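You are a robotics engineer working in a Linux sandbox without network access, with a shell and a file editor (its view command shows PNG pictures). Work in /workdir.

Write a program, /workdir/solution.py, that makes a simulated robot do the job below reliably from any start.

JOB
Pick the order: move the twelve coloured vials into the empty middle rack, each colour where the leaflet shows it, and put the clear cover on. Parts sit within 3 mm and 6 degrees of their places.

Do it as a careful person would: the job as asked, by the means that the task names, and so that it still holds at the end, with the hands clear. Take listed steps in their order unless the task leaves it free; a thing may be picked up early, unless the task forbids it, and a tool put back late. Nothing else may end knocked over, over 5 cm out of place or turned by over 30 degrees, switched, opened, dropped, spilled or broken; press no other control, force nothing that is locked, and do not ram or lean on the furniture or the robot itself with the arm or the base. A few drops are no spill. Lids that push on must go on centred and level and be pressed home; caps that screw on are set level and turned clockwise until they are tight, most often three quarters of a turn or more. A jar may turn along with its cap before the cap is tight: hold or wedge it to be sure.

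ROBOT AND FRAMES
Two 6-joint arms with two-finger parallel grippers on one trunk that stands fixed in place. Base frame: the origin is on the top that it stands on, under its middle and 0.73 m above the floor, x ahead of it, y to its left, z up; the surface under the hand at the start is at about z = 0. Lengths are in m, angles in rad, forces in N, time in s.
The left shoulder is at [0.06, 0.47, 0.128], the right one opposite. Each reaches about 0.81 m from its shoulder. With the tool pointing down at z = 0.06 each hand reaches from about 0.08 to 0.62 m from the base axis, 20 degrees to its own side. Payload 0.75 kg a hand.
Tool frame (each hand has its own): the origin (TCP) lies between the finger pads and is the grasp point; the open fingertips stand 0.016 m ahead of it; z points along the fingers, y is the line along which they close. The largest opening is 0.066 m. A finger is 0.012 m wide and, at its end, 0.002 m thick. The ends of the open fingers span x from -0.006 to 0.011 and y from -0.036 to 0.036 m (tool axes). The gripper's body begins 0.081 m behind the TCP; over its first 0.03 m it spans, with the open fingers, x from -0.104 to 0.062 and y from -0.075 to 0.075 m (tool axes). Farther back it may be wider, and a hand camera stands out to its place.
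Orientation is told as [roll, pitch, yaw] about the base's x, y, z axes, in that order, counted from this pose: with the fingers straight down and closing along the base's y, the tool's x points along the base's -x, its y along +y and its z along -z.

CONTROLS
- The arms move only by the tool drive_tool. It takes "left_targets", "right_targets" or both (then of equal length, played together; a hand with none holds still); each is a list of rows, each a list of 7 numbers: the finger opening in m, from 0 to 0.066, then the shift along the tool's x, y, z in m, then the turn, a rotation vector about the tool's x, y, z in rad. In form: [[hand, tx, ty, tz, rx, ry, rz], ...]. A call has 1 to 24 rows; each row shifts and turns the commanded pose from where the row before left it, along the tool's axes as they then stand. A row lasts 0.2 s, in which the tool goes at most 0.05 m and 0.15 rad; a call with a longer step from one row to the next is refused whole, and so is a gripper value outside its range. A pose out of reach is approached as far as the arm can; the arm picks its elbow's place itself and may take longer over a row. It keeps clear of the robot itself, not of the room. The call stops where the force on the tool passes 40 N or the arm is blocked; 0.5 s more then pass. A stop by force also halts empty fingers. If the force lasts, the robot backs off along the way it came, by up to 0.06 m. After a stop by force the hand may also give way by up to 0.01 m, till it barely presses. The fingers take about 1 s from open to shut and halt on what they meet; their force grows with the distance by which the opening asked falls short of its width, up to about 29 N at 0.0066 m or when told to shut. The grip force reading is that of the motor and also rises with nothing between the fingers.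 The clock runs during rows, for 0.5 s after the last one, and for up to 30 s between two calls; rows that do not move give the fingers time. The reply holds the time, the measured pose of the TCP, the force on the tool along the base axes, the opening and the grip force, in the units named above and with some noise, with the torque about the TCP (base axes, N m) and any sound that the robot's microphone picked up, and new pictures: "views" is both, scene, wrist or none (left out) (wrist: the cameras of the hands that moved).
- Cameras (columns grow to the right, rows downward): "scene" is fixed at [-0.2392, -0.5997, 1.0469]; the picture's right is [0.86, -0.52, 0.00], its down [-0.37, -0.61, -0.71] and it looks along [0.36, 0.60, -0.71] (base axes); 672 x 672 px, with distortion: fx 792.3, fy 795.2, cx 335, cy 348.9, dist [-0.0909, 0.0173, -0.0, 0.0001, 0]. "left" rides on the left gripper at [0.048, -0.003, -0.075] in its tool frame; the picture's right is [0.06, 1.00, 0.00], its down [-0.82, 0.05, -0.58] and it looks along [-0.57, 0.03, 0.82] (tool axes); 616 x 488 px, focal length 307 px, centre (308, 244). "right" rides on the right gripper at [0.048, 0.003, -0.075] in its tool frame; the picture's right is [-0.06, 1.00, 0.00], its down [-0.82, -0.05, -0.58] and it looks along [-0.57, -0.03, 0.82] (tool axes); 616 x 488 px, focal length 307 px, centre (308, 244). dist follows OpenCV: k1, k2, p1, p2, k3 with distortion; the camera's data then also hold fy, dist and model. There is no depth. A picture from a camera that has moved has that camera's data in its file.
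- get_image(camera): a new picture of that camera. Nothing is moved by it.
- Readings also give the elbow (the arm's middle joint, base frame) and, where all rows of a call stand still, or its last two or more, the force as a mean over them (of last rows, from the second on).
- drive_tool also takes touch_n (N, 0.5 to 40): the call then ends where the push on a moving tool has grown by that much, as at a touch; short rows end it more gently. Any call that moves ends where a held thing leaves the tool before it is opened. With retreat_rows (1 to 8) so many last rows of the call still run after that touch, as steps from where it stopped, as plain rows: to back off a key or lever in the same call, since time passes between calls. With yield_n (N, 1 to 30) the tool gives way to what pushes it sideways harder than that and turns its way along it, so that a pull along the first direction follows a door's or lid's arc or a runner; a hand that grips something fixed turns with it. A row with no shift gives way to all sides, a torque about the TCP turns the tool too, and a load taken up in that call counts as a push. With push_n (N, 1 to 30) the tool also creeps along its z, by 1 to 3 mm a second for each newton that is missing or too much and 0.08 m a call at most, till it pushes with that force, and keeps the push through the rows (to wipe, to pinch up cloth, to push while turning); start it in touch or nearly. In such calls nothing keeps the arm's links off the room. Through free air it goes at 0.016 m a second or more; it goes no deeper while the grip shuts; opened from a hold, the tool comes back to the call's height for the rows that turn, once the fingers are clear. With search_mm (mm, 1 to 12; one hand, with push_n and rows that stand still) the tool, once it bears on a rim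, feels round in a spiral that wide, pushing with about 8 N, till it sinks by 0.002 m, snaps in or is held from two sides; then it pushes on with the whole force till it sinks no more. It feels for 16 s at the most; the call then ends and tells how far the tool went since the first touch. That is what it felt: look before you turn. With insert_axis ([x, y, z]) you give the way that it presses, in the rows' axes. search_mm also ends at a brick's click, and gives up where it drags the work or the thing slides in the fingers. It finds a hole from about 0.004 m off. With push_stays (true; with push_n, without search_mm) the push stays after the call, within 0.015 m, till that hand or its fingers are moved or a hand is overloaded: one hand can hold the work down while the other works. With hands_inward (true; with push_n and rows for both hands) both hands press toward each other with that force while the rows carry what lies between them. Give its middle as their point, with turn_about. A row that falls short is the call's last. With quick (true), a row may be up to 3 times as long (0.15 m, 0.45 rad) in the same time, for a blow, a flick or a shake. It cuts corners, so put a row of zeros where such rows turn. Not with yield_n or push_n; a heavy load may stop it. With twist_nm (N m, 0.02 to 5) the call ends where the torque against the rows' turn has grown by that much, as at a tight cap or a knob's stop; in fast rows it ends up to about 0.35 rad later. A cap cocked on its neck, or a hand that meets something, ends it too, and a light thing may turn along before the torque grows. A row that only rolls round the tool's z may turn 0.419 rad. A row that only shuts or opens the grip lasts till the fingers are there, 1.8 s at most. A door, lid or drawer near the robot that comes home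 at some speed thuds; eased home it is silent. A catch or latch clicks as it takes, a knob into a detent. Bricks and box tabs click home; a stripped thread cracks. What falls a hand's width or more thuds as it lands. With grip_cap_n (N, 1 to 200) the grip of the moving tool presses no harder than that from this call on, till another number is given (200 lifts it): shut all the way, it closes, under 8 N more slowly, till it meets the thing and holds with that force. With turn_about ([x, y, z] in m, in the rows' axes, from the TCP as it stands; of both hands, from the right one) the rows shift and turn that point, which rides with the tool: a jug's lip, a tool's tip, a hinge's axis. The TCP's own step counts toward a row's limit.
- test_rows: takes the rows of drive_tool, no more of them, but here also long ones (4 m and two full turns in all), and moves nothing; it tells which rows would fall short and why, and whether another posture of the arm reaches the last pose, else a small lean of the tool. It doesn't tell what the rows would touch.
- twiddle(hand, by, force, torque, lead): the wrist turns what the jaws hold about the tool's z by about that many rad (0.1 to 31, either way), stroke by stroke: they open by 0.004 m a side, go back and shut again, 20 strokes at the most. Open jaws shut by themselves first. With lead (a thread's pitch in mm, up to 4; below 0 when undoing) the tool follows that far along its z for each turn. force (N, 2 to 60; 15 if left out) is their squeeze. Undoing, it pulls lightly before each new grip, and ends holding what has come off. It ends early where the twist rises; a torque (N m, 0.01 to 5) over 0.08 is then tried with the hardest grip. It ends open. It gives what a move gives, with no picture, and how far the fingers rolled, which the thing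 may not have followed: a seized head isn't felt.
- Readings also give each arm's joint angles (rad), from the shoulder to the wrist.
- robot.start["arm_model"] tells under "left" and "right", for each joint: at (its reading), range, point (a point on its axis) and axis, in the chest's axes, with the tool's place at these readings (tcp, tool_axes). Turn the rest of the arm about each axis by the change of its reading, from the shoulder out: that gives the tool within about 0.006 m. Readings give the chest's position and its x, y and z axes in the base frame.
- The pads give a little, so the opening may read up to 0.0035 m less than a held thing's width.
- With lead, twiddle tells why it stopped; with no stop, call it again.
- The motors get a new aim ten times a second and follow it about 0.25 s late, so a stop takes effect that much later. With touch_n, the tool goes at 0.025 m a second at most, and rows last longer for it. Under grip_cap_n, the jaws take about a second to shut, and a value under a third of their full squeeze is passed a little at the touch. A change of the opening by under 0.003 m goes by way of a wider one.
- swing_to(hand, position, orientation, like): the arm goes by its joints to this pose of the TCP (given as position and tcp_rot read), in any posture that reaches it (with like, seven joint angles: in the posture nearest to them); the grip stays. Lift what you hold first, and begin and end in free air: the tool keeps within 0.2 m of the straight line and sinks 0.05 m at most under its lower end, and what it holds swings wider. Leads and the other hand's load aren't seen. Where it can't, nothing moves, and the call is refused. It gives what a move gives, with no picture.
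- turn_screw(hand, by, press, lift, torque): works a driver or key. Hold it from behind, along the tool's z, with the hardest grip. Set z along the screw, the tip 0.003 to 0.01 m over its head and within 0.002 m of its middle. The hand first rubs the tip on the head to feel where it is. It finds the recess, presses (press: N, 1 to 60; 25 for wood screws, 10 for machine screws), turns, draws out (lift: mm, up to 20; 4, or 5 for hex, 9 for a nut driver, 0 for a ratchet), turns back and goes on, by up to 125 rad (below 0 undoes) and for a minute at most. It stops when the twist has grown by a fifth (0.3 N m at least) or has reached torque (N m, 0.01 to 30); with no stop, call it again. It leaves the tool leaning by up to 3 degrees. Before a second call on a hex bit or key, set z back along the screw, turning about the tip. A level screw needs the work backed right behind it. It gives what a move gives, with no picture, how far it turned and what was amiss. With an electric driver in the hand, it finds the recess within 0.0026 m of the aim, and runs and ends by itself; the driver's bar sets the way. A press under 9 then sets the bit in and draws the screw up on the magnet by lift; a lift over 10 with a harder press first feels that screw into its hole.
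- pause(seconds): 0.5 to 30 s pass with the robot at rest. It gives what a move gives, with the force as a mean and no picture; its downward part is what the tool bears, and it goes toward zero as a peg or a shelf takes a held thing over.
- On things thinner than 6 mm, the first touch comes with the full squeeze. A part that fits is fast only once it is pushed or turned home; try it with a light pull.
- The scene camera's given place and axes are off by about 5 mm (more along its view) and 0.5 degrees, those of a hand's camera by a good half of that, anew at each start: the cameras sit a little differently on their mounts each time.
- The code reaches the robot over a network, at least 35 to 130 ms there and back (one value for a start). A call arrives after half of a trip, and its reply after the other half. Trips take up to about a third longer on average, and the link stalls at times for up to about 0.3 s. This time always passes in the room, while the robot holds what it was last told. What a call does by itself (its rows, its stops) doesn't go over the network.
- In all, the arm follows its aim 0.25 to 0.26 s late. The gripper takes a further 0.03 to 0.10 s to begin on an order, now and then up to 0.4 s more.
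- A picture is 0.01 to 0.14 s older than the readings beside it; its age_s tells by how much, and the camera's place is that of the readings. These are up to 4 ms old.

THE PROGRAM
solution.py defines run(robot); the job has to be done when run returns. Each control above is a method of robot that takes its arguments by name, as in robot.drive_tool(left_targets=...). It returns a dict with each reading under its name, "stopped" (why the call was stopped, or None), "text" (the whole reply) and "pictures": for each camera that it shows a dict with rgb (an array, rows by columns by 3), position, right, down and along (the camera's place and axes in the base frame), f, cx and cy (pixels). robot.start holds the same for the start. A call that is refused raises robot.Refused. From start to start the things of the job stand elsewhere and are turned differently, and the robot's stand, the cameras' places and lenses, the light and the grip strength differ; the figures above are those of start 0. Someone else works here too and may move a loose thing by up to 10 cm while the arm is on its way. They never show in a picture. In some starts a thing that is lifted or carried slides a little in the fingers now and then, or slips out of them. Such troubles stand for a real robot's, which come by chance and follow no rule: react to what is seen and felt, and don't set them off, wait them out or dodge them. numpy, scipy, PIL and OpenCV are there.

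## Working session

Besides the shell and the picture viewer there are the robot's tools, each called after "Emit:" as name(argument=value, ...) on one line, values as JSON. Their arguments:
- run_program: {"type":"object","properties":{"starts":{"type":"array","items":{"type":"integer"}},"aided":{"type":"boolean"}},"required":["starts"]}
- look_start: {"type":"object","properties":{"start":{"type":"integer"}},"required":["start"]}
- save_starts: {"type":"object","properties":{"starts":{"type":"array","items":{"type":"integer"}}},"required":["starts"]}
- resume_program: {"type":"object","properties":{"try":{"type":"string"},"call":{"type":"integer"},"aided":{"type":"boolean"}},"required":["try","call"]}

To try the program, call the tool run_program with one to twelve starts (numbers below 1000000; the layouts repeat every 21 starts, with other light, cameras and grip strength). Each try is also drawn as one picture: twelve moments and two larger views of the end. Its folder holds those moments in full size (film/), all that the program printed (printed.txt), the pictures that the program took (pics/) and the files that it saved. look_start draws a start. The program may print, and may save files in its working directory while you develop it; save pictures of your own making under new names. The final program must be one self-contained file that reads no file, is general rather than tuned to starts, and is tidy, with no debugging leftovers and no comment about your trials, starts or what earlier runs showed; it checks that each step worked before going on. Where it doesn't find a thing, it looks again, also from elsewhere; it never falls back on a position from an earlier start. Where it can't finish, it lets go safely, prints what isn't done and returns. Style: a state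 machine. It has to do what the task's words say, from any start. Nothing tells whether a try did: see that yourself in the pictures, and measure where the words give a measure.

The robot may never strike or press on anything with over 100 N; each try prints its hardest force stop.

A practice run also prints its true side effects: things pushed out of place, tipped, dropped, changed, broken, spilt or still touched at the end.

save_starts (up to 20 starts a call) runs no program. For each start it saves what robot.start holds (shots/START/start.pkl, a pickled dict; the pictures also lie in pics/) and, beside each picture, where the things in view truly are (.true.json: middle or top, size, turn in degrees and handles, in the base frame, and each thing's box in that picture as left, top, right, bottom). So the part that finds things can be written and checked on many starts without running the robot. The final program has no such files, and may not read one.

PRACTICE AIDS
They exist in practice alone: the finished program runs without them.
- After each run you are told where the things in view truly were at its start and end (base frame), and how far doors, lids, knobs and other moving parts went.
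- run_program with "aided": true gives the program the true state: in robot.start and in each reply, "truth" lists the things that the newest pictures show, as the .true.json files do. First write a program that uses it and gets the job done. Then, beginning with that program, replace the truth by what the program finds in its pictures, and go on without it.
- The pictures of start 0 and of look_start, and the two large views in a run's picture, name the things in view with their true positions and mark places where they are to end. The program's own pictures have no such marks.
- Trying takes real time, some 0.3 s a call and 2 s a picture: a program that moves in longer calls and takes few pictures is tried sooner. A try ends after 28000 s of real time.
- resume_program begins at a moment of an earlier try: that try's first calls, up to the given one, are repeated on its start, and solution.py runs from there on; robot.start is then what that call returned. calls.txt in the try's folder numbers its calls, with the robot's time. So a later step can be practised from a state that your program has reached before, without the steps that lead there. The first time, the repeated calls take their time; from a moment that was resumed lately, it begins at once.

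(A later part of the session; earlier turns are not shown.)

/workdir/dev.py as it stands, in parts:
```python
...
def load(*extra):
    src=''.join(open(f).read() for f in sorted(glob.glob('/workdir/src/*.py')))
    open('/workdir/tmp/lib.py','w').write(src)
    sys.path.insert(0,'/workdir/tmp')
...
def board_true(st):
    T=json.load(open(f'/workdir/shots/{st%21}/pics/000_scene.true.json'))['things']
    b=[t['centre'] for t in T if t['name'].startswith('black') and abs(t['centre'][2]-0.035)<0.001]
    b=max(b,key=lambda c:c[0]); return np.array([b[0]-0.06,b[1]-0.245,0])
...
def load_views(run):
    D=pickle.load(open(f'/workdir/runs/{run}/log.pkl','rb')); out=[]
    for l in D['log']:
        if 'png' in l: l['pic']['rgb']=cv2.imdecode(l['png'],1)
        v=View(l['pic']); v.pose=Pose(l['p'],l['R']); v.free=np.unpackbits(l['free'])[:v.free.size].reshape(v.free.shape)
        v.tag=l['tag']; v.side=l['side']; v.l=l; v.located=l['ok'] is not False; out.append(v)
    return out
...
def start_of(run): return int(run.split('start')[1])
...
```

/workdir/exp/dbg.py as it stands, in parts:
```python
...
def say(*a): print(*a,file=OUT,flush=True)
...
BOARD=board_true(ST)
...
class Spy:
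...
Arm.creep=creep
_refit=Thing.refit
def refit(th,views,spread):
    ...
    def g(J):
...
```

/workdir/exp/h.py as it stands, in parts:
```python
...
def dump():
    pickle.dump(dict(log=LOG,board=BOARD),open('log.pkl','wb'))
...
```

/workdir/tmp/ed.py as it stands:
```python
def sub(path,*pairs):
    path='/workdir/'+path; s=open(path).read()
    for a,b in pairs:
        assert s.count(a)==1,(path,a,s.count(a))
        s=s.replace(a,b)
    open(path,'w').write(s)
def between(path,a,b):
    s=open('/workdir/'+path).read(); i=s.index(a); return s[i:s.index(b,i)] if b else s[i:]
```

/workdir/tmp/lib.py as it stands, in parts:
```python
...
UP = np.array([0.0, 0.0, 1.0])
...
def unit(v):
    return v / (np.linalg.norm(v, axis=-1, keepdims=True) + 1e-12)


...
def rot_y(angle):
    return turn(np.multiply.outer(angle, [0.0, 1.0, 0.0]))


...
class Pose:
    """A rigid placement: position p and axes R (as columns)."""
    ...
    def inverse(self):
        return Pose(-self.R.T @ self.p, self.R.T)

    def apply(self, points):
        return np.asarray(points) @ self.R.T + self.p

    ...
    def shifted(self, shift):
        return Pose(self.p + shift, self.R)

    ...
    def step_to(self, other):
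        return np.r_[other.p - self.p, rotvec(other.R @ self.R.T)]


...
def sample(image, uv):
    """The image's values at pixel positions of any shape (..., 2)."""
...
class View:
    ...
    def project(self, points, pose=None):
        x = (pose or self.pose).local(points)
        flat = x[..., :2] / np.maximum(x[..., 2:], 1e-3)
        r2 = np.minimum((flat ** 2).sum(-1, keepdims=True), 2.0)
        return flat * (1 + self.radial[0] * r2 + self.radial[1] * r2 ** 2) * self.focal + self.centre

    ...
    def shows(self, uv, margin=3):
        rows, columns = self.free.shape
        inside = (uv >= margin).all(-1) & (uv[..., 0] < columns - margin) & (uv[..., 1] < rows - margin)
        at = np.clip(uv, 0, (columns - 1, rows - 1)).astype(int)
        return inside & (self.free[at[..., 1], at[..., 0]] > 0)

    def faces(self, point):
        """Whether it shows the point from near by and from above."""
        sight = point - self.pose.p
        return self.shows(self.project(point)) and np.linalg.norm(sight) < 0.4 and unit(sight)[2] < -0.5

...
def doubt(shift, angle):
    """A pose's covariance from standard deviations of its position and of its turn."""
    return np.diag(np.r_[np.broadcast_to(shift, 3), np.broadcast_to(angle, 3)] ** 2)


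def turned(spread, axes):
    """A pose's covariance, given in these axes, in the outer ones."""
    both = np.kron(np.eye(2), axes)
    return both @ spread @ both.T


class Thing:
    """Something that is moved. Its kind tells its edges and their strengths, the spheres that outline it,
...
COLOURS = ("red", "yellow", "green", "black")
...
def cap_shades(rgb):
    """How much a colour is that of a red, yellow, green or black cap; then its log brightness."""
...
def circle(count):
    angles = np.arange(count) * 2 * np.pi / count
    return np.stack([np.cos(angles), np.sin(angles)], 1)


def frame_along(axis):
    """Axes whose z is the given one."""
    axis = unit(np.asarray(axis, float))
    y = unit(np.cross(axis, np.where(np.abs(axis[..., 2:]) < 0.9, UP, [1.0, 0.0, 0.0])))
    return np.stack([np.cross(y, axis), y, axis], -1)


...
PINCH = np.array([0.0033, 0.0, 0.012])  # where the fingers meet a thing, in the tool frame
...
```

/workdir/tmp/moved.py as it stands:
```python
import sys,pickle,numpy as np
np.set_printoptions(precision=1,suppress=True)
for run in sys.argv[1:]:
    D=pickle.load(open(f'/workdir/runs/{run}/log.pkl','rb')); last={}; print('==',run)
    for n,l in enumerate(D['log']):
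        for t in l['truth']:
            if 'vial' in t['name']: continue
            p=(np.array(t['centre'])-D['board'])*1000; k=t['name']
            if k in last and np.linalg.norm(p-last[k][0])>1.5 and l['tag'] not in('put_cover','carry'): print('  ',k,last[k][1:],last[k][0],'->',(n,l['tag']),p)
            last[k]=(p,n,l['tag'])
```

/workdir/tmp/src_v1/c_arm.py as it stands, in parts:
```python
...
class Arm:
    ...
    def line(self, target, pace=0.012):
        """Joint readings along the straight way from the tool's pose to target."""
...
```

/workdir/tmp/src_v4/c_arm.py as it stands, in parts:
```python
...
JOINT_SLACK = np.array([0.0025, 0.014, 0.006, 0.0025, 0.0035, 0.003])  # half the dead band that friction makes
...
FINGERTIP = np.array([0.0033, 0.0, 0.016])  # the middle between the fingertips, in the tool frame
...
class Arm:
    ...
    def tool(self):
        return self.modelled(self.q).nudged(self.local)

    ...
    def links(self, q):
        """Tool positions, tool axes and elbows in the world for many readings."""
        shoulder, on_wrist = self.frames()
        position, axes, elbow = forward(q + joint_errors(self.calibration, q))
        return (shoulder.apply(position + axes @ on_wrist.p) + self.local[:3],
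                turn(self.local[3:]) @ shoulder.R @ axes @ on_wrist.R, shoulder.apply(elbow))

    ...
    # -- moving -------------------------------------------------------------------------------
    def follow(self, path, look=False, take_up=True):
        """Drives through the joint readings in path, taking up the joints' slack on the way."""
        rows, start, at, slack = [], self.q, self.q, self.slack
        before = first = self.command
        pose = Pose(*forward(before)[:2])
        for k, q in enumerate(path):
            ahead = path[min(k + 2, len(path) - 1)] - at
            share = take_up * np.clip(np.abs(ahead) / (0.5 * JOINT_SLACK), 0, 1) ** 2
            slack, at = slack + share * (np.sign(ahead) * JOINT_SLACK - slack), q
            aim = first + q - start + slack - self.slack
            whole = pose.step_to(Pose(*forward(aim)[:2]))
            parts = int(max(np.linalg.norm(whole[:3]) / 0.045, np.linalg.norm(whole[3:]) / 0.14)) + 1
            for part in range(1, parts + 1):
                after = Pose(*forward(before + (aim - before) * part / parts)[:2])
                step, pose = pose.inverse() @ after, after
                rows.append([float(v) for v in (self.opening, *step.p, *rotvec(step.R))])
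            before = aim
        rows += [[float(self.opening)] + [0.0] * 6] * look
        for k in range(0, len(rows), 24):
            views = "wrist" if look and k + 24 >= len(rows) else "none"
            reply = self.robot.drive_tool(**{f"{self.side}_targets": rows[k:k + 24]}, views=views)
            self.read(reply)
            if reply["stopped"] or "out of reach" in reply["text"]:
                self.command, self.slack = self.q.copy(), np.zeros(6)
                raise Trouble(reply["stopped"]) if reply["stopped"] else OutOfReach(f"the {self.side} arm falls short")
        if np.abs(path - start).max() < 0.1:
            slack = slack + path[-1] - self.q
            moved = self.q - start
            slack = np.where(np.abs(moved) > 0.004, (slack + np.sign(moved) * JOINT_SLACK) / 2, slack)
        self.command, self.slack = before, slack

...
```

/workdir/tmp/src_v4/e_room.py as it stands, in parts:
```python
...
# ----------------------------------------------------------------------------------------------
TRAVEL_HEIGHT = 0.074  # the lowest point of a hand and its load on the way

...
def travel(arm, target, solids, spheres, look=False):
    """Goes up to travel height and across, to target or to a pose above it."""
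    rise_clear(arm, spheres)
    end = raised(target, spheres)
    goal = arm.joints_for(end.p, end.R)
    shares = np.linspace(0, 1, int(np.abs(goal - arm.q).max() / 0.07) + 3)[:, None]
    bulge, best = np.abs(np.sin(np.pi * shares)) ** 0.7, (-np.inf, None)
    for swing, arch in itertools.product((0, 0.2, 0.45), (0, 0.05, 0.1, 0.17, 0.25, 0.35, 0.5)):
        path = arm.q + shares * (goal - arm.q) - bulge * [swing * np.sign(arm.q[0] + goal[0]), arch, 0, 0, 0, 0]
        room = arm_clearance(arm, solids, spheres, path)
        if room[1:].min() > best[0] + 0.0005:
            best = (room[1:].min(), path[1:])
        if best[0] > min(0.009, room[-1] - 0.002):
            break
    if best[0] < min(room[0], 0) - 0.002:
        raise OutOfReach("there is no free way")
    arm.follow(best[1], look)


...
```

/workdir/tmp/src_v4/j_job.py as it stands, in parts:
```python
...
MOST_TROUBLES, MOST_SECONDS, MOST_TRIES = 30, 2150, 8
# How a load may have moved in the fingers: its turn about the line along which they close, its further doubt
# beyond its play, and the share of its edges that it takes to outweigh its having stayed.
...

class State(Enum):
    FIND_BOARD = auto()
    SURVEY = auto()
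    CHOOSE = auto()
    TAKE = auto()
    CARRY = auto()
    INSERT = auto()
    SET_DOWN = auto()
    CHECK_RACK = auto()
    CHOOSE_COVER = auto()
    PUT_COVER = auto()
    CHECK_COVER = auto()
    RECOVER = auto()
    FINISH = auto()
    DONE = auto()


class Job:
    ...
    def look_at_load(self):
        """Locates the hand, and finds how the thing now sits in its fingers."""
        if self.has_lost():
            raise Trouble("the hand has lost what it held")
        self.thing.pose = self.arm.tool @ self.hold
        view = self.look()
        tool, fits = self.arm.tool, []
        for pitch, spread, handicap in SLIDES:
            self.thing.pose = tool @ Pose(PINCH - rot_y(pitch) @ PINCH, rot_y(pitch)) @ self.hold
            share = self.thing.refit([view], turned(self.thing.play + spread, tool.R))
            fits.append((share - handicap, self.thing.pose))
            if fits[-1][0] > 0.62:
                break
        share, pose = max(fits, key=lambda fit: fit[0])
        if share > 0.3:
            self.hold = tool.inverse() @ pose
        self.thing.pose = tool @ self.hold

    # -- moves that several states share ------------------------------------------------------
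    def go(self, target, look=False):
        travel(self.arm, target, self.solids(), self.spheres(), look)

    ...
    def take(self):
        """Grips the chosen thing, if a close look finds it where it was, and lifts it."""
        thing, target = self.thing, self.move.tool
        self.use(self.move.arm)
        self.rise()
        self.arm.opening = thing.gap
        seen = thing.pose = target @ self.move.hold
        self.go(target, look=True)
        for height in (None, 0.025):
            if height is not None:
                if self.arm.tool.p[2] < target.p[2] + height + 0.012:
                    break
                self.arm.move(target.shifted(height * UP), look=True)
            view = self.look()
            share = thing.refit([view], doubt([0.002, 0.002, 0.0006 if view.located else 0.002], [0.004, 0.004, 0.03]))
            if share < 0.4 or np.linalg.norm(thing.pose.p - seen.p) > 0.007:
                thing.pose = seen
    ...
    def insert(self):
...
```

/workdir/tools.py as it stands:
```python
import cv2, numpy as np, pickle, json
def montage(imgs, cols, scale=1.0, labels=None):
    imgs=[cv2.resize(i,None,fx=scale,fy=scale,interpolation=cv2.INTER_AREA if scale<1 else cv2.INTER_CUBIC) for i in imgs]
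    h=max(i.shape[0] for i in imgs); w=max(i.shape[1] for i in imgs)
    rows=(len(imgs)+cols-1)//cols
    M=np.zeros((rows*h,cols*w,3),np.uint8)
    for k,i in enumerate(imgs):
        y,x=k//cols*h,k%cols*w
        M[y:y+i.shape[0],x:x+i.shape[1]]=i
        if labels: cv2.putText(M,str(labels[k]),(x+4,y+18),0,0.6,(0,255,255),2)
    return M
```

```bash
cd /workdir && cat > tmp/e1.py <<'EOF'
import sys; sys.path.insert(0,'/workdir/tmp')
from ed import *
sub('src/j_job.py',
(between('src/j_job.py','# How a load may have moved','\n\nclass State'),
'''# How a load may have slid in the fingers: its turn about the line along which they close, its further doubt
# beyond its play, and how many more of its edges have to show so than if it had stayed.
SLIDE = doubt([0.004, 0.0, 0.006], [0.0, 0.13, 0.0])
SLIDES = [(0.0, SLIDE, 3.5), (0.0, SLIDE + doubt(0.002, 0.06), 6.0)] + [
    (sign * pitch, SLIDE, 5.5 * (1 + pitch)) for pitch in (0.3, 0.6, 1.0) for sign in (1, -1)]
'''),
(between('src/j_job.py','        tool, fits = self.arm.tool, []','        self.thing.pose = tool @ self.hold\n\n'),
'''        tool = self.arm.tool

        def fit(pitch, spread):
            pivoted = Pose(PINCH - rot_y(pitch) @ PINCH, rot_y(pitch)) @ self.hold
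            return fit_body([view], tool @ pivoted, self.thing, turned(self.thing.play + spread, tool.R))

        best = fit(0.0, 0.0)
        to_beat = best.found
        for pitch, spread, handicap in SLIDES if best.share < 0.62 else ():
            slid = fit(pitch, spread)
            if slid.share > 0.5 and slid.found - handicap > to_beat:
                best, to_beat = slid, slid.found - handicap
        if best.share > 0.3:
            self.hold = tool.inverse() @ best.pose
'''),
('''        self.go(target, look=True)
        for height in (None, 0.025):''','''        self.go(target.shifted(0.03 * UP), look=True)
        for height in (None, 0.025):'''))
sub('src/e_room.py',
('TRAVEL_HEIGHT = 0.074','TRAVEL_HEIGHT = 0.078'),
('    arm.follow(best[1], look)','    arm.follow(best[1], look, stay_high=True)'))
sub('src/c_arm.py',
('''    def follow(self, path, look=False, take_up=True):
        """Drives through the joint readings in path, taking up the joints' slack on the way."""
''','''    def follow(self, path, look=False, take_up=True, stay_high=False):
        """Drives through the joint readings in path, taking up the joints' slack on the way;
        to stay high, the shoulder's slack is only ever taken up upwards."""
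'''),
('''            aim = first + q - start + slack - self.slack
''','''            lead = np.r_[slack[0], -JOINT_SLACK[1], slack[2:]] if stay_high else slack
            aim = first + q - start + lead - self.slack
'''),
('''            slack = slack + path[-1] - self.q
''','''            slack = lead + path[-1] - self.q
'''))
sub('exp/dbg.py',
(between('exp/dbg.py','_refit=Thing.refit','_lal='),
'''_fit=fit_body
def fit_body(views,g,th,spread):
    F=_fit(views,g,th,spread); r=F.share
    if G['state']!='survey' and views:
        c=F.pose.apply(UP*(-0.017 if isinstance(th,Vial) else 0.0295)); T=[t for t in views[-1].l['truth'] if ('vial' in t['name'])==isinstance(th,Vial)]
        t=min(T,key=lambda t:np.linalg.norm(np.array(t['centre'])-BOARD-c),default=None); A=views[-1].arm
        views[-1].l.setdefault('fits',[]).append((getattr(th,'colour',-1),(g.p,g.R),(F.pose.p,F.pose.R),spread,r))
        G['fits']=G.get('fits',[])+[(r,F.pose,' '.join(map(str,['   fit pic',views[-1].n,round(r,2),'step',g.step_to(F.pose)*1000,'tilt',np.degrees(np.arccos(min(1,F.pose.R[2,2]))).round(1),*(('err(tool)',A.tool.R.T@(c-np.array(t['centre'])+BOARD)*1000,'true tilt',t['tilt']) if t else ())])))]
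        if not G.get('inhand'): say(G['fits'][-1][2])
    return F
_follow=Arm.follow
def follow(A,path,look=False,take_up=True,stay_high=False):
    _follow(A,path,look,take_up,stay_high)
    if stay_high and G['state']!='survey': say('   arrive',(A.tool.p-A.links(path[-1:])[0][0])*1000,'z',round(A.tool.apply(FINGERTIP)[2]*1000))
Arm.follow=follow
'''))
EOF
python3 tmp/e1.py && python3 build.py exp/dbg.py && python3 -c "
import dev; print('ok')"
```

```text
1947 lines
ok
```

Emit:
run_program(starts=[8,231,234,235,236,238], aided=true)

```text
start 8: the program ran to its end; ended at 697 s after 520 calls; force stops 0; side effects: none; picture: runs/018_start8/film.png
truly, at the start (base frame, m): red capped vial middle [0.377, 0.255, 0.035], turned -118.0 degrees; black capped vial middle [0.35, 0.285, 0.035], turned -76.0 degrees; green capped vial middle [0.35, 0.195, 0.035], turned -134.0 degrees; yellow capped vial middle [0.323, 0.225, 0.035], turned -68.0 degrees; yellow capped vial middle [0.257, 0.285, 0.035], turned -139.0 degrees; green capped vial middle [0.181, 0.317, 0.032], turned 80.0 degrees; red capped vial middle [0.203, 0.285, 0.035], turned -105.0 degrees; black capped vial middle [0.168, 0.197, 0.032], turned 21.0 degrees; black capped vial middle [0.437, -0.079, 0.024], turned 86.0 degrees; red capped vial middle [0.285, -0.239, 0.032], turned -178.0 degrees; green capped vial middle [0.317, -0.294, 0.006], turned -12.0 degrees; yellow capped vial middle [0.284, -0.083, 0.032], turned 9.0 degrees; clear rack cover middle [0.183, -0.126, 0.038], turned 142.0 degrees; white capped vial middle [0.35, -0.115, 0.035], turned -94.0 degrees; white capped vial middle [0.323, -0.145, 0.035], turned -132.0 degrees; white capped vial middle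 [0.323, 0.255, 0.035], turned -122.0 degrees
truly, at the end (base frame, m): red capped vial middle [0.317, 0.086, 0.035], turned -136.0 degrees; black capped vial middle [0.29, 0.056, 0.035], turned -3.0 degrees; green capped vial middle [0.29, 0.086, 0.035], turned -63.0 degrees; yellow capped vial middle [0.317, 0.056, 0.035], turned -8.0 degrees; yellow capped vial middle [0.263, 0.086, 0.035], turned -101.0 degrees; green capped vial middle [0.264, 0.056, 0.035], turned 124.0 degrees; red capped vial middle [0.29, 0.025, 0.035], turned -45.0 degrees; black capped vial middle [0.263, 0.026, 0.035], turned 20.0 degrees; black capped vial middle [0.263, -0.004, 0.035], turned 173.0 degrees; red capped vial middle [0.317, -0.004, 0.035], turned -133.0 degrees; green capped vial middle [0.317, 0.025, 0.035], turned -108.0 degrees; yellow capped vial middle [0.291, -0.005, 0.035], turned 125.0 degrees; clear rack cover middle [0.289, 0.04, 0.053], turned 90.0 degrees; yellow towel middle [0.245, -0.426, 0.027], its own corners [[0.169, -0.356, 0.007], [0.253, -0.448, 0.003], [0.308, -0.544, 0.003], [0.19, -0.386, 0.027]], 21% lying open; white capped vial middle [0.23, 0.286, 0.035], turned -101.0 degrees; white capped vial middle [0.322, 0.285, 0.035], turned -152.0 degrees
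The order is picked and covered.

start 231: the program ran to its end; ended at 728 s after 541 calls; force stops 0; side effects: none; picture: runs/018_start231/film.png
truly, at the start (base frame, m): red capped vial middle [0.433, 0.291, 0.024], turned -55.0 degrees; black capped vial middle [0.35, 0.335, 0.035], turned -76.0 degrees; green capped vial middle [0.449, 0.23, 0.006], turned 87.0 degrees; yellow capped vial middle [0.323, 0.275, 0.035], turned -68.0 degrees; yellow capped vial middle [0.257, 0.335, 0.035], turned -139.0 degrees; green capped vial middle [0.131, 0.345, 0.006], turned -92.0 degrees; red capped vial middle [0.18, 0.414, 0.024], turned 42.0 degrees; black capped vial middle [0.203, 0.245, 0.035], turned -88.0 degrees; black capped vial middle [0.375, -0.032, 0.032], turned -75.0 degrees; red capped vial middle [0.363, -0.187, 0.032], turned 175.0 degrees; green capped vial middle [0.309, 0.0, 0.032], turned 124.0 degrees; yellow capped vial middle [0.386, 0.019, 0.032], turned 111.0 degrees; clear rack cover middle [0.2, -0.083, 0.038], turned -29.0 degrees; yellow towel middle [0.245, -0.376, 0.027], its own corners [[0.169, -0.306, 0.007], [0.253, -0.398, 0.003], [0.308, -0.494, 0.003], [0.19, -0.336, 0.027]], 21% lying open; white capped vial middle [0.23, 0.335, 0.035], turned -101.0 degrees; white capped vial middle [0.257, 0.305, 0.035], turned -99.0 degrees
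truly, at the end (base frame, m): red capped vial middle [0.318, 0.136, 0.035], turned -73.0 degrees; black capped vial middle [0.29, 0.106, 0.035], turned -1.0 degrees; green capped vial middle [0.263, 0.106, 0.035], turned 169.0 degrees; yellow capped vial middle [0.317, 0.106, 0.035], turned -9.0 degrees; yellow capped vial middle [0.291, 0.045, 0.035], turned 128.0 degrees; green capped vial middle [0.291, 0.136, 0.035], turned -153.0 degrees; red capped vial middle [0.29, 0.075, 0.035], turned -48.0 degrees; black capped vial middle [0.263, 0.075, 0.035], turned -118.0 degrees; black capped vial middle [0.263, 0.045, 0.035], turned -122.0 degrees; red capped vial middle [0.317, 0.045, 0.035], turned 156.0 degrees; green capped vial middle [0.317, 0.075, 0.035], turned 96.0 degrees; yellow capped vial middle [0.264, 0.136, 0.035], turned 154.0 degrees; clear rack cover middle [0.291, 0.09, 0.053], turned -90.0 degrees; yellow towel middle [0.245, -0.376, 0.027], its own corners [[0.169, -0.306, 0.007], [0.253, -0.398, 0.003], [0.308, -0.494, 0.003], [0.19, -0.336, 0.027]], 21% lying open; white capped vial middle [0.23, 0.335, 0.035], turned -101.0 degrees; white capped vial middle [0.323, 0.335, 0.035], turned -152.0 degrees
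The order is picked and covered.

start 234: the program ran to its end; ended at 740 s after 515 calls; force stops 0; side effects: none; picture: runs/018_start234/film.png
truly, at the start (base frame, m): red capped vial middle [0.435, 0.027, 0.032], turned -152.0 degrees; black capped vial middle [0.4, 0.185, 0.035], turned -76.0 degrees; green capped vial middle [0.4, 0.095, 0.035], turned -134.0 degrees; yellow capped vial middle [0.373, 0.125, 0.035], turned -68.0 degrees; yellow capped vial middle [0.307, 0.185, 0.035], turned -139.0 degrees; green capped vial middle [0.28, 0.155, 0.035], turned -71.0 degrees; red capped vial middle [0.224, 0.243, 0.032], turned -39.0 degrees; black capped vial middle [0.253, 0.095, 0.035], turned -88.0 degrees; black capped vial middle [0.485, -0.236, 0.024], turned -56.0 degrees; red capped vial middle [0.315, -0.163, 0.032], turned 158.0 degrees; green capped vial middle [0.338, -0.201, 0.032], turned -111.0 degrees; yellow capped vial middle [0.453, -0.349, 0.032], turned 148.0 degrees; clear rack cover middle [0.25, -0.302, 0.038], turned -179.0 degrees; white capped vial middle [0.373, 0.095, 0.035], turned -81.0 degrees; white capped vial middle [0.307, 0.125, 0.035], turned -66.0 degrees; white capped vial middle [0.28, 0.095, 0.035], turned -64.0 degrees
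truly, at the end (base frame, m): red capped vial middle [0.368, -0.014, 0.035], turned -153.0 degrees; black capped vial middle [0.313, -0.075, 0.035], turned -92.0 degrees; green capped vial middle [0.341, -0.014, 0.035], turned 179.0 degrees; yellow capped vial middle [0.368, -0.044, 0.035], turned -113.0 degrees; yellow capped vial middle [0.314, -0.014, 0.035], turned -21.0 degrees; green capped vial middle [0.314, -0.045, 0.035], turned 14.0 degrees; red capped vial middle [0.341, -0.074, 0.035], turned -26.0 degrees; black capped vial middle [0.341, -0.044, 0.035], turned -88.0 degrees; black capped vial middle [0.313, -0.105, 0.035], turned -82.0 degrees; red capped vial middle [0.368, -0.105, 0.035], turned -156.0 degrees; green capped vial middle [0.368, -0.075, 0.035], turned -20.0 degrees; yellow capped vial middle [0.341, -0.105, 0.035], turned 132.0 degrees; clear rack cover middle [0.342, -0.059, 0.053], turned -90.0 degrees; yellow towel middle [0.295, -0.526, 0.027], its own corners [[0.219, -0.456, 0.007], [0.303, -0.548, 0.003], [0.358, -0.644, 0.003], [0.24, -0.486, 0.027]], 21% lying open; white capped vial middle [0.4, -0.305, 0.035], turned -145.0 degrees; white capped vial middle [0.373, -0.275, 0.035], turned -36.0 degrees
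TAKE: the thing to take is not where it was
The order is picked and covered.

start 235: the program ran to its end; ended at 807 s after 598 calls; force stops 0; side effects: none; picture: runs/018_start235/film.png
truly, at the start (base frame, m): red capped vial middle [0.41, 0.25, 0.032], turned -3.0 degrees; black capped vial middle [0.35, 0.285, 0.035], turned -76.0 degrees; green capped vial middle [0.402, 0.165, 0.032], turned -85.0 degrees; yellow capped vial middle [0.323, 0.225, 0.035], turned -68.0 degrees; yellow capped vial middle [0.257, 0.285, 0.035], turned -139.0 degrees; green capped vial middle [0.131, 0.262, 0.006], turned -89.0 degrees; red capped vial middle [0.19, 0.374, 0.006], turned -4.0 degrees; black capped vial middle [0.203, 0.195, 0.035], turned -88.0 degrees; black capped vial middle [0.446, -0.145, 0.02], turned -162.0 degrees; red capped vial middle [0.275, -0.25, 0.032], turned -56.0 degrees; green capped vial middle [0.318, -0.072, 0.032], turned 137.0 degrees; yellow capped vial middle [0.419, -0.215, 0.032], turned -161.0 degrees; clear rack cover middle [0.213, -0.121, 0.038], turned 161.0 degrees; white capped vial middle [0.35, -0.115, 0.035], turned -94.0 degrees; white capped vial middle [0.377, -0.115, 0.035], turned -35.0 degrees; white capped vial middle [0.377, -0.145, 0.035], turned -51.0 degrees
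truly, at the end (base frame, m): red capped vial middle [0.29, 0.025, 0.035], turned -140.0 degrees; black capped vial middle [0.29, 0.054, 0.035], turned -15.0 degrees; green capped vial middle [0.264, 0.054, 0.035], turned -33.0 degrees; yellow capped vial middle [0.317, 0.055, 0.035], turned -8.0 degrees; yellow capped vial middle [0.263, 0.085, 0.035], turned -100.0 degrees; green capped vial middle [0.291, 0.085, 0.035], turned -131.0 degrees; red capped vial middle [0.317, 0.085, 0.035], turned -91.0 degrees; black capped vial middle [0.263, 0.025, 0.035], turned 2.0 degrees; black capped vial middle [0.263, -0.006, 0.035], turned 32.0 degrees; red capped vial middle [0.318, -0.006, 0.035], turned -11.0 degrees; green capped vial middle [0.318, 0.024, 0.035], turned 151.0 degrees; yellow capped vial middle [0.29, -0.006, 0.035], turned -11.0 degrees; clear rack cover middle [0.291, 0.041, 0.053], turned -90.0 degrees; yellow towel middle [0.245, -0.426, 0.027], its own corners [[0.169, -0.356, 0.007], [0.253, -0.448, 0.003], [0.308, -0.544, 0.003], [0.19, -0.386, 0.027]], 21% lying open; white capped vial middle [0.23, 0.285, 0.035], turned -101.0 degrees; white capped vial middle [0.322, 0.285, 0.035], turned -152.0 degrees
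The order is picked and covered.

start 236: the program ran to its end; ended at 649 s after 470 calls; force stops 0; side effects: none; picture: runs/018_start236/film.png
truly, at the start (base frame, m): red capped vial middle [0.49, 0.268, 0.024], turned 113.0 degrees; black capped vial middle [0.4, 0.285, 0.035], turned -76.0 degrees; green capped vial middle [0.486, 0.151, 0.024], turned -178.0 degrees; yellow capped vial middle [0.373, 0.225, 0.035], turned -68.0 degrees; yellow capped vial middle [0.307, 0.285, 0.035], turned -139.0 degrees; green capped vial middle [0.222, 0.293, 0.032], turned -154.0 degrees; red capped vial middle [0.251, 0.338, 0.032], turned -148.0 degrees; black capped vial middle [0.211, 0.218, 0.032], turned 148.0 degrees; black capped vial middle [0.46, -0.216, 0.032], turned 11.0 degrees; red capped vial middle [0.371, -0.256, 0.032], turned -131.0 degrees; green capped vial middle [0.341, -0.133, 0.032], turned 57.0 degrees; yellow capped vial middle [0.323, -0.244, 0.032], turned -119.0 degrees; clear rack cover middle [0.203, -0.156, 0.037], turned 72.0 degrees; white capped vial middle [0.4, -0.115, 0.035], turned -94.0 degrees; white capped vial middle [0.373, -0.145, 0.035], turned -132.0 degrees; white capped vial middle [0.427, -0.115, 0.035], turned -35.0 degrees
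truly, at the end (base frame, m): black capped vial middle [0.341, 0.056, 0.035], turned -79.0 degrees; green capped vial middle [0.341, 0.085, 0.035], turned -147.0 degrees; yellow capped vial middle [0.368, 0.056, 0.035], turned -8.0 degrees; yellow capped vial middle [0.313, 0.085, 0.035], turned -95.0 degrees; green capped vial middle [0.314, 0.056, 0.035], turned 84.0 degrees; red capped vial middle [0.341, 0.026, 0.035], turned -123.0 degrees; black capped vial middle [0.314, 0.026, 0.035], turned 168.0 degrees; black capped vial middle [0.313, -0.004, 0.035], turned 11.0 degrees; green capped vial middle [0.368, 0.026, 0.035], turned 132.0 degrees; yellow capped vial middle [0.341, -0.004, 0.035], turned 13.0 degrees; clear rack cover middle [0.341, 0.041, 0.053], turned 90.0 degrees; yellow towel middle [0.295, -0.425, 0.027], its own corners [[0.219, -0.355, 0.007], [0.303, -0.448, 0.003], [0.358, -0.544, 0.003], [0.24, -0.386, 0.027]], 21% lying open; white capped vial middle [0.28, 0.285, 0.035], turned -101.0 degrees; white capped vial middle [0.253, 0.255, 0.035], turned -134.0 degrees; white capped vial middle [0.307, 0.255, 0.035], turned -99.0 degrees; twelve well store rack middle [0.28, 0.24, 0.021], turned -90.0 degrees
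The order is picked and covered.

start 238: the program ran to its end; ended at 628 s after 481 calls; force stops 0; side effects: none; picture: runs/018_start238/film.png
truly, at the start (base frame, m): red capped vial middle [0.427, 0.155, 0.035], turned -118.0 degrees; black capped vial middle [0.4, 0.185, 0.035], turned -76.0 degrees; green capped vial middle [0.4, 0.095, 0.035], turned -134.0 degrees; yellow capped vial middle [0.373, 0.125, 0.035], turned -68.0 degrees; yellow capped vial middle [0.307, 0.185, 0.035], turned -139.0 degrees; green capped vial middle [0.221, 0.146, 0.032], turned 6.0 degrees; red capped vial middle [0.181, 0.174, 0.006], turned 90.0 degrees; black capped vial middle [0.171, 0.093, 0.024], turned 70.0 degrees; black capped vial middle [0.465, -0.171, 0.032], turned 50.0 degrees; red capped vial middle [0.294, -0.353, 0.032], turned 151.0 degrees; green capped vial middle [0.361, -0.18, 0.032], turned -136.0 degrees; yellow capped vial middle [0.342, -0.289, 0.032], turned -157.0 degrees; clear rack cover middle [0.257, -0.241, 0.038], turned -98.0 degrees; white capped vial middle [0.307, 0.125, 0.035], turned -66.0 degrees; white capped vial middle [0.4, -0.215, 0.035], turned -94.0 degrees; white capped vial middle [0.373, -0.245, 0.035], turned -132.0 degrees
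truly, at the end (base frame, m): red capped vial middle [0.367, -0.014, 0.035], turned -34.0 degrees; black capped vial middle [0.314, -0.075, 0.035], turned -106.0 degrees; green capped vial middle [0.341, -0.014, 0.035], turned -102.0 degrees; yellow capped vial middle [0.368, -0.044, 0.035], turned -113.0 degrees; yellow capped vial middle [0.314, -0.014, 0.035], turned -21.0 degrees; green capped vial middle [0.313, -0.045, 0.035], turned -34.0 degrees; red capped vial middle [0.367, -0.105, 0.035], turned 96.0 degrees; black capped vial middle [0.341, -0.044, 0.035], turned 37.0 degrees; black capped vial middle [0.314, -0.105, 0.035], turned 18.0 degrees; red capped vial middle [0.341, -0.074, 0.035], turned 123.0 degrees; green capped vial middle [0.368, -0.074, 0.035], turned -136.0 degrees; yellow capped vial middle [0.341, -0.105, 0.035], turned -157.0 degrees; clear rack cover middle [0.341, -0.06, 0.053], turned -89.0 degrees; yellow towel middle [0.295, -0.525, 0.027], its own corners [[0.219, -0.455, 0.007], [0.303, -0.548, 0.003], [0.358, -0.644, 0.003], [0.24, -0.486, 0.027]], 21% lying open; white capped vial middle [0.4, -0.305, 0.035], turned -145.0 degrees; white capped vial middle [0.427, -0.305, 0.035], turned -31.0 degrees
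The order is picked and covered.
```

```bash
cd /workdir; python3 tmp/sumrun.py 018; grep -h arrive runs/018*/out.txt | python3 -c "
import sys,re,numpy as np
A=np.array([[float(x) for x in re.findall(r'-?[\d.]+',l)] for l in sys.stdin]); np.set_printoptions(precision=1,suppress=True)
print(np.percentile(A,[0,1,10,50,90,99,100],axis=0))"; python3 tmp/moved.py 018_start8 018_start231 018_start234 018_start235 018_start236 018_start238; ls runs/018_start236 runs/018_start236/film
```

```text
== 018_start231 takes 17 ins 12 set 4 put 1 surv 1 noloc 8 END call 541 real 1117 troubles 0 rss 307 cpu 52
   85 take: z [13.  9.  5.  2.] F [ 4.  4.  4. 12.]
   105 take: z [11.  7.  3.  1.] F [ 2.  2.  3. 10.]
== 018_start234 takes 14 ins 12 set 0 put 1 surv 2 noloc 0 END call 515 real 1076 troubles 1 rss 345 cpu 45
   179 TAKE  fit pic 73 0.14 step [ 0.3 -0.6 -0. 0. -0. -0. ] tilt 0.0 err(tool) [-0.8 -0.4 0.1] true tilt 0
   180 TAKE TROUBLE Trouble('the thing to take is not where it was')
== 018_start235 takes 18 ins 12 set 5 put 1 surv 1 noloc 14 END call 598 real 1226 troubles 0 rss 307 cpu 52
   12 take: z [6. 2. 1. 1.] F [ 3.  3.  8. 14.]
   75 INSERT  fit pic 44 0.41 step [ 0. 0.5 -0.4 -1. 0.1 0. ] tilt 0.1 err(tool) [0.2 1.1 0.4] true tilt 0
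   291 take: z [8. 3. 1. 1.] F [ 3.  4.  8. 13.]
== 018_start236 takes 13 ins 12 set 0 put 1 surv 1 noloc 0 END call 470 real 954 troubles 0 rss 306 cpu 29
== 018_start238 takes 14 ins 12 set 1 put 1 surv 1 noloc 5 END call 481 real 964 troubles 0 rss 303 cpu 33
   11 take: z [11.  7.  2.  2.] F [ 3.  3.  3. 11.]
   18 SET_DOWN  held pic 25 0.95 step [-0.8 -0.8 -0.3 3.9 -4.7 0.3] tilt 2.4 err(tool) [-1.4 1.7 3.4] true tilt 4 
== 018_start8 takes 15 ins 12 set 2 put 1 surv 1 noloc 12 END call 520 real 1055 troubles 0 rss 306 cpu 38
   49 CARRY  held pic 34 0.28 step [-0.2 0.1 0.5 12.8 -2.8 -3.5] tilt 91.1 err(tool) [ 0.5 0.5 -0.4] true tilt 89 [0.28, 0.3, 0.37, 0.28, 0.31, 0.3, 0.22, 0.29, 0
[[-10.5  -8.   -5.5  77. ]
 [ -8.5  -5.3  -1.4  78. ]
 [ -3.7  -2.4   0.4  82. ]
 [ -0.4  -0.2   4.5 123. ]
 [  2.    2.2  12.9 205. ]
 [  3.9   7.2  16.2 209.3]
 [  4.5  11.2  16.8 211. ]]
== 018_start8
== 018_start231
== 018_start234
== 018_start235
   twelve well store rack (1, 'survey') [  60. -200.   21.] -> (22, 'take') [-60. 200.  21.]
   twelve well store rack (24, 'carry') [-60. 200.  21.] -> (104, 'set_down') [  60. -200.   21.]
== 018_start236
== 018_start238
runs/018_start236:
calls.txt
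film
film.png
log.pkl
out.txt
pics
printed.txt
solution.py

runs/018_start236/film:
00_0s.png
01_27s.png
02_54s.png
03_102s.png
04_128s.png
05_159s.png
06_198s.png
07_251s.png
08_313s.png
09_434s.png
10_536s.png
11_649s.png
```

View /workdir/runs/018_start236/film.png

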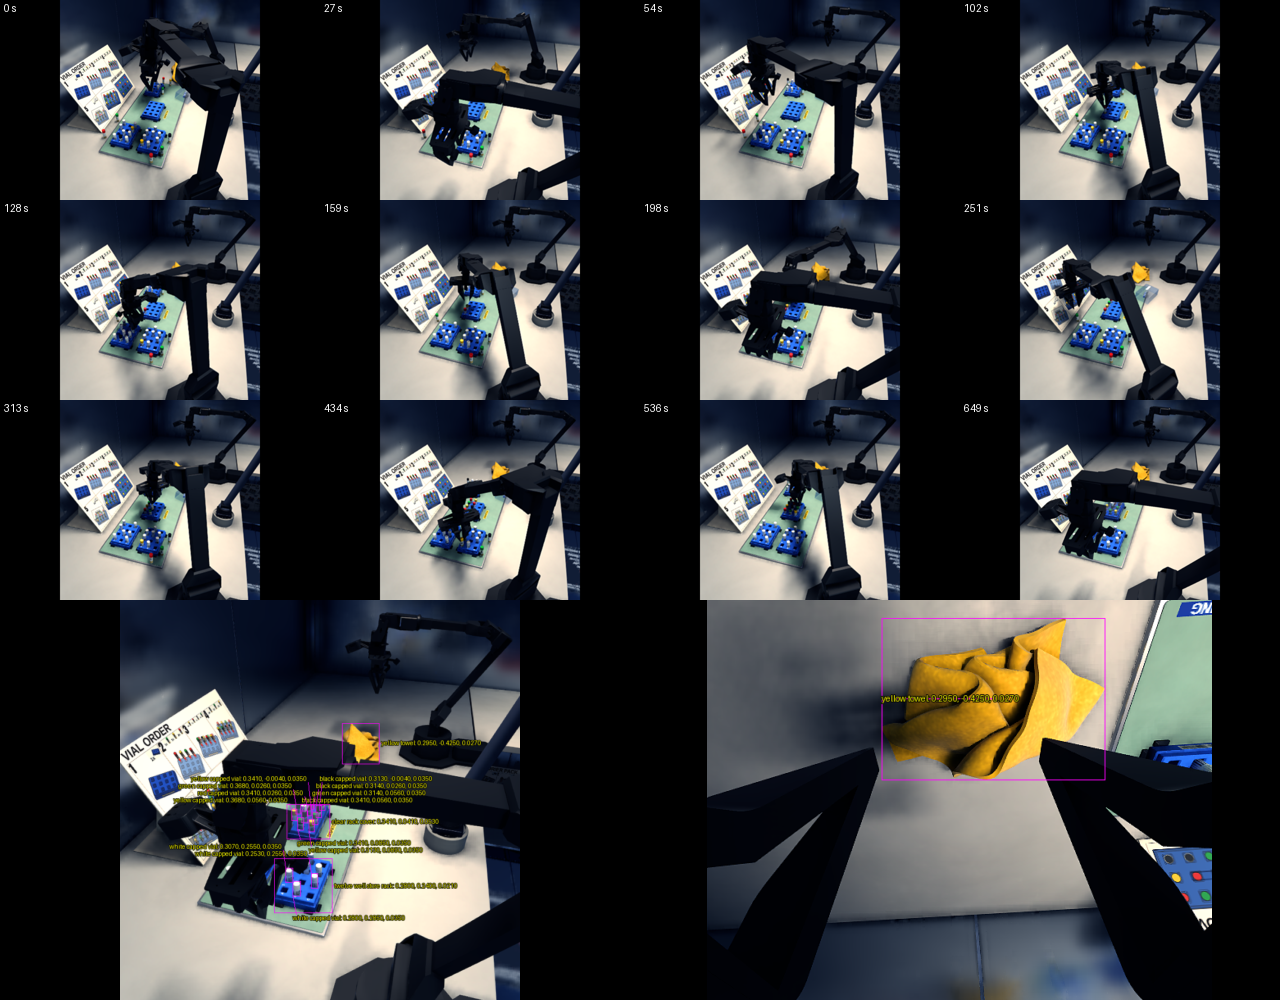

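```bash
cd /workdir && cat tmp/show.py; sed -n 172,184p runs/018_start234/out.txt | cut -c1-220; tail -12 runs/018_start236/out.txt | cut -c1-200; sed -n 44,56p runs/018_start8/out.txt | cut -c1-250
```

```text
import sys; sys.path.insert(0,'/workdir')
from dev import *
def draw_fit(v,im,s,k=-1):
    for col,g,p,sp,r in v.l.get('fits',[])[:] if k is None else v.l.get('fits',[])[k:k+1 or None]:
        pose=Pose(*p); th=Vial(col,pose) if col>=0 else Cover(pose)
        pcs,kind=th.edges(pose,v.pose.p)
        for a,b in zip(v.project(pose.apply(pcs[:,0])),v.project(pose.apply(pcs[:,1]))):
            cv2.line(im,tuple(np.rint((a+.5)*s-.5).astype(int).tolist()),tuple(np.rint((b+.5)*s-.5).astype(int).tolist()),(255,0,255),1)
if __name__=='__main__':
    ims=[]; cache={}
    for a in sys.argv[1:]:
        run,n,*k=a.split(':')
        if run not in cache: cache={run:load_views(run)}
        v=cache[run][int(n)]; im=v.rgb[...,::-1].copy()
        if k: draw_fit(v,im,1,None if k[0]=='a' else int(k[0]))
        cv2.putText(im,a,(5,15),0,0.5,(0,255,255),1); ims.append(im)
    while len(ims)%2: ims.append(np.zeros_like(ims[0]))
    cv2.imwrite('/workdir/tmp/show.png',np.vstack([np.hstack(ims[i:i+2]) for i in range(0,len(ims),2)]))
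   creep r [-0.1  0.4 -0.2  0.2  0.5] t [-0.2 -0.5 -0.2 -0.3 -0.4] z [-10.  -9.  -9.  -3.   1.] F [-3. -2. -4. -3. -2.]
   fit pic 72 0.92 step [-0.   0.1 -0.3 -1.6 -2.7  0. ] tilt 0.2 err(tool) [-0.1 -0.9  0.4] true tilt 0
   votes yellow 0.42 1
CHOOSE call 342 t 460.0 real 669
   -> TAKE left 2 [-60.  214.7  52.1] well 9 val -2.7 beta 10.0 hold [ 3.3  0.  12. ] tool [-59.2 213.9  64.5] q [-1.   0.3  1.8  0.1  0.9 -0.3]
TAKE call 342 t 460.0 real 669
   arrive [0.8 0.5 4.6] z 83
   fit pic 73 0.14 step [ 0.3 -0.6 -0.   0.  -0.  -0. ] tilt 0.0 err(tool) [-0.8 -0.4  0.1] true tilt 0
  TROUBLE Trouble('the thing to take is not where it was')
RECOVER call 343 t 463.7 real 673
SURVEY call 344 t 465.2 real 674
   votes red 0.63 10
   votes red 0.52 6
   creep r [ 0.1 -0.6  0.3 -0.   0.7 -0.2 -0.  -0.1  0.5  1.5  1.6] t [ 1.4  1.5  1.5  0.1 -0.9 -0.1  0.4  0.2  0.1  0.3  0.2] z [24. 23. 19. 13. 12.  7.  7.  7.  7.  7.  7.] F [-0.  2.  2.  2.  3.  3
   creep r [-1.3 -1.4 -0.7  1.6  1.   0.1 -1.5 -1.5  2.1] t [-0.3 -0.8 -0.7 -0.9 -0.9 -0.6  0.  -0.1 -0.4] z [-13. -12. -11. -10. -10.  -7.  -5.  -2.   3.] F [-1. -2. -1.  0. -1. -2. -3. -5.  0.]
CHECK_COVER call 465 t 633.2 real 928
   arrive [-1.1 -1.7 11.2] z 182
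   arrive [-1.7  0.4  0.6] z 160
   arrive [-0.5 -2.  16.1] z 176
   arrive [ 0.3  1.2 -0.1] z 167
   fit pic 100 0.74 step [ 0.5  1.  -0.4  4.  -0.4  1.9] tilt 0.2 err(tool) [ 0.5  0.2 -0.2] true tilt 0
CHOOSE_COVER call 469 t 644.2 real 948
FINISH call 469 t 644.2 real 948
   arrive [-3.6  0.7  1. ] z 205
END call 470 real 954 troubles 0 rss 306 cpu 29
   arrive [0.6 3.3 7.1] z 85
   fit pic 32 0.78 step [-0.1  0.1 -0.3 -0.6  0.1  5.5] tilt 90.0 err(tool) [ 0.9 -0.3 -0.4] true tilt 89
   fit pic 33 0.85 step [-0.1  0.  -0.4 -1.1  0.2 10.4] tilt 89.9 err(tool) [0.9 0.  0.1] true tilt 89
   creep r [ 0.1  0.9 -0.8  0.   0.4] t [ 1.3 -0.   0.6 -0.  -0.3] z [14. 10.  6.  2. -0.] F [3. 3. 4. 4. 3.]
CARRY call 105 t 170.5 real 266
   held pic 34 0.28 step [-0.2  0.1  0.5 12.8 -2.8 -3.5] tilt 91.1 err(tool) [ 0.5  0.5 -0.4] true tilt 89 [0.28, 0.3, 0.37, 0.28, 0.31, 0.3, 0.22, 0.29, 0.24]
   -> SET_DOWN right 2 [  22.8 -353.1   86.6] well 2 val -7.1 beta -90.0 hold [25.1 -0.1 11.9] tool [-212.2 -262.1   18.4] q [ 1.5  0.1  2.2 -0.   0.8  1.8]
SET_DOWN call 105 t 170.5 real 266
   arrive [1.9 1.2 3.3] z 84
   held pic 35 0.86 step [ 0.5  0.  -0.2  6.6 24.3 -3.5] tilt 89.5 err(tool) [-0.   0.4  0.9] true tilt 90 
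   pic 36 right loc False [0. 0. 0. 0. 0. 0.] 
   held pic 36 0.78 step [-0.   0.1  0.2  1.6  5.8 -2.2] tilt 90.0 err(tool) [-0.3  0.4  0.5] true tilt 91 
   creep r [ 0.6  0.4  0.3 -0.5 -0.2  0.4  0.7] t [0.1 0.3 0.2 0.2 0.2 0.2 0.2] z [15. 12. 10.  7.  4.  2.  2.] F [ 3.  2.  3.  3.  3.  7. 12.]
```

```bash
cd /workdir && python3 tmp/show.py 018_start234:73:a 018_start234:73 018_start236:98 018_start8:34
```

```text
(no output)
```

View /workdir/tmp/show.png

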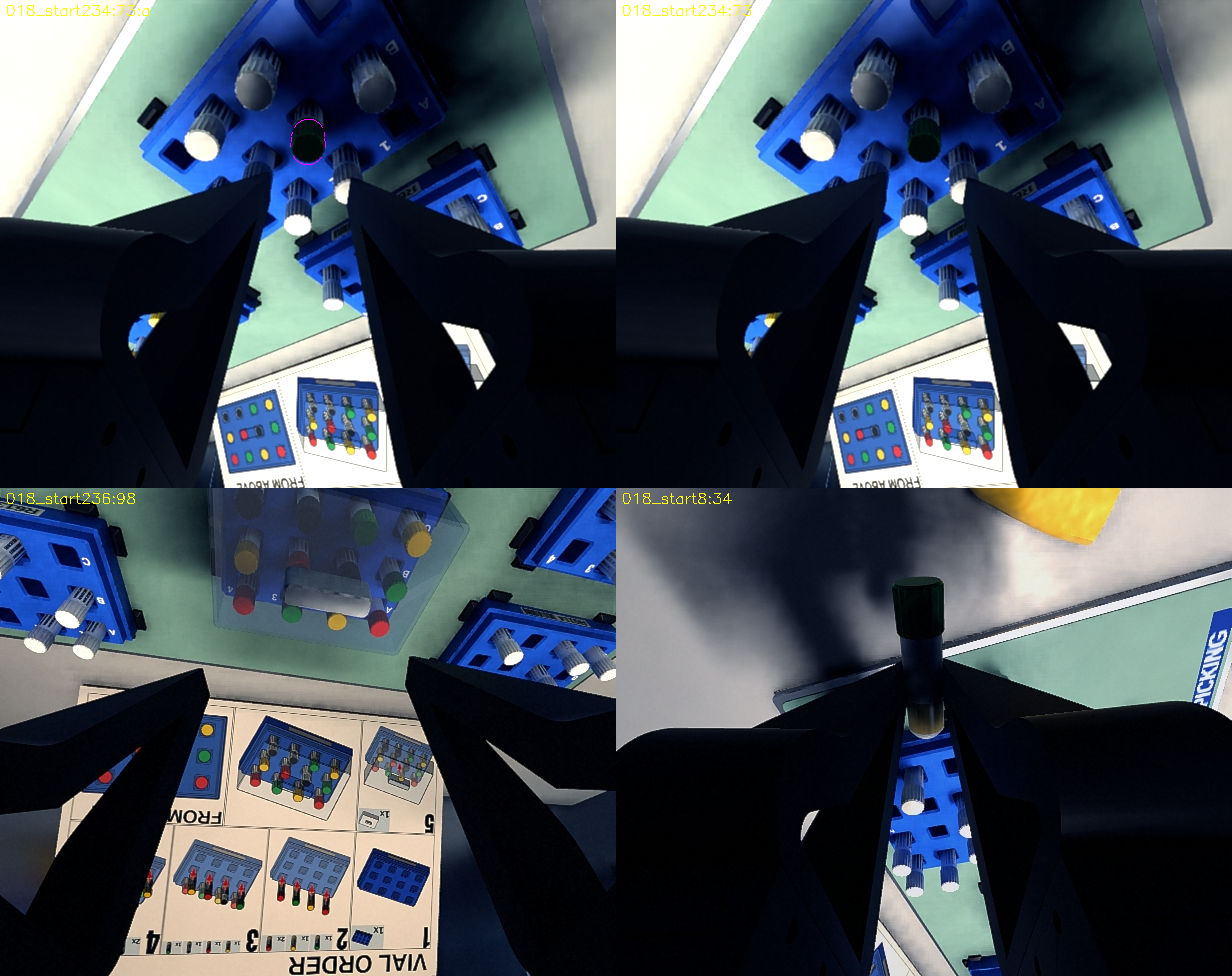

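```bash
cd /workdir && cat > tmp/col2.py <<'EOF'
import sys; sys.path.insert(0,'/workdir')
from dev import *
import os
out=[]
for run in sorted(os.path.basename(r) for r in glob.glob('runs/01[4678]*')):
    if not os.path.exists(f'runs/{run}/log.pkl'): continue
    try: V=load_views(run)
    except Exception as e: print(run,e); continue
    board=board_true(start_of(run))
    for n,v in enumerate(V):
        if not v.located: continue
        im=cv2.GaussianBlur(v.rgb,(0,0),0.8).astype(np.float32)
        for t in v.l['truth']:
            c=t['name'].split()[0]
            if 'vial' in t['name'] and c in COLOURS and t['tilt']<3:
                p=np.array(t['centre'])-board+[0,0,0.017]
                if not v.faces(p): continue
                s=unit(p-v.pose.p); uv=v.project(p+np.concatenate([[[0,0]],0.0035*circle(6)])@frame_along(s)[:,:2].T)
                if v.shows(uv,1).all(): out.append((run,n,v.tag,COLOURS.index(c),np.median(sample(im,uv),0),np.linalg.norm(p-v.pose.p)))
pickle.dump(out,open('tmp/col2.pkl','wb')); print(len(out))
EOF
python3 tmp/col2.py && python3 - <<'EOF'
import sys; sys.path.insert(0,'/workdir')
from dev import *
O=pickle.load(open('tmp/col2.pkl','rb')); O=[o for o in O if 'cover' not in o[2]]
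C=np.array([o[3] for o in O]); X=np.array([o[4] for o in O]); S=cap_shades(X)[:,:4]; sv=np.array([o[2]=='survey' for o in O])
for c in range(4):
    for nm,m in (('survey',sv),('other',~sv)):
        m=m&(C==c); print(COLOURS[c],nm,m.sum(),'own<0.3',(S[m,c]<0.3).mean().round(3),'others>0.5',(S[m]>0.5).mean(0))
im=np.full((700,1400,3),255,np.uint8); col=[(0,0,255),(0,200,255),(0,160,0),(0,0,0)]
for k,off in enumerate((14,3)):
    L=np.log(X+off); g=L[:,1]-(L[:,0]+L[:,2])/2
    for gg,x,c in zip(g,X,C):
        if c>=2: cv2.circle(im,(int(k*700+20+np.log(x.max()+1)*120),int(550-gg*(350 if k==0 else 250))),1,col[c],-1)
    cv2.line(im,(k*700,550),(k*700+700,550),(200,200,200))
    for v in (5,10,20,40,80,160): cv2.putText(im,str(v),(int(k*700+20+np.log(v+1)*120),690),0,0.5,(255,0,0))
cv2.imwrite('tmp/show.png',im)
for o in O:
    if o[0]=='018_start234' and o[1]==73: print(o)
EOF
```

```text
10006
red survey 562 own<0.3 0.004 others>0.5 [0.99 0.   0.   0.  ]
red other 1815 own<0.3 0.12 others>0.5 [0.87 0.01 0.01 0.08]
yellow survey 574 own<0.3 0.082 others>0.5 [0.   0.89 0.   0.  ]
yellow other 1580 own<0.3 0.112 others>0.5 [0.   0.87 0.   0.04]
green survey 488 own<0.3 0.0 others>0.5 [0.   0.   0.99 0.  ]
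green other 1636 own<0.3 0.133 others>0.5 [0.01 0.01 0.86 0.08]
black survey 579 own<0.3 0.012 others>0.5 [0.   0.   0.   0.98]
black other 1141 own<0.3 0.029 others>0.5 [0.   0.   0.01 0.96]
('018_start234', 73, 'take', 2, array([0.31, 8.9 , 7.75], dtype=float32), np.float64(0.1280094813912037))
```

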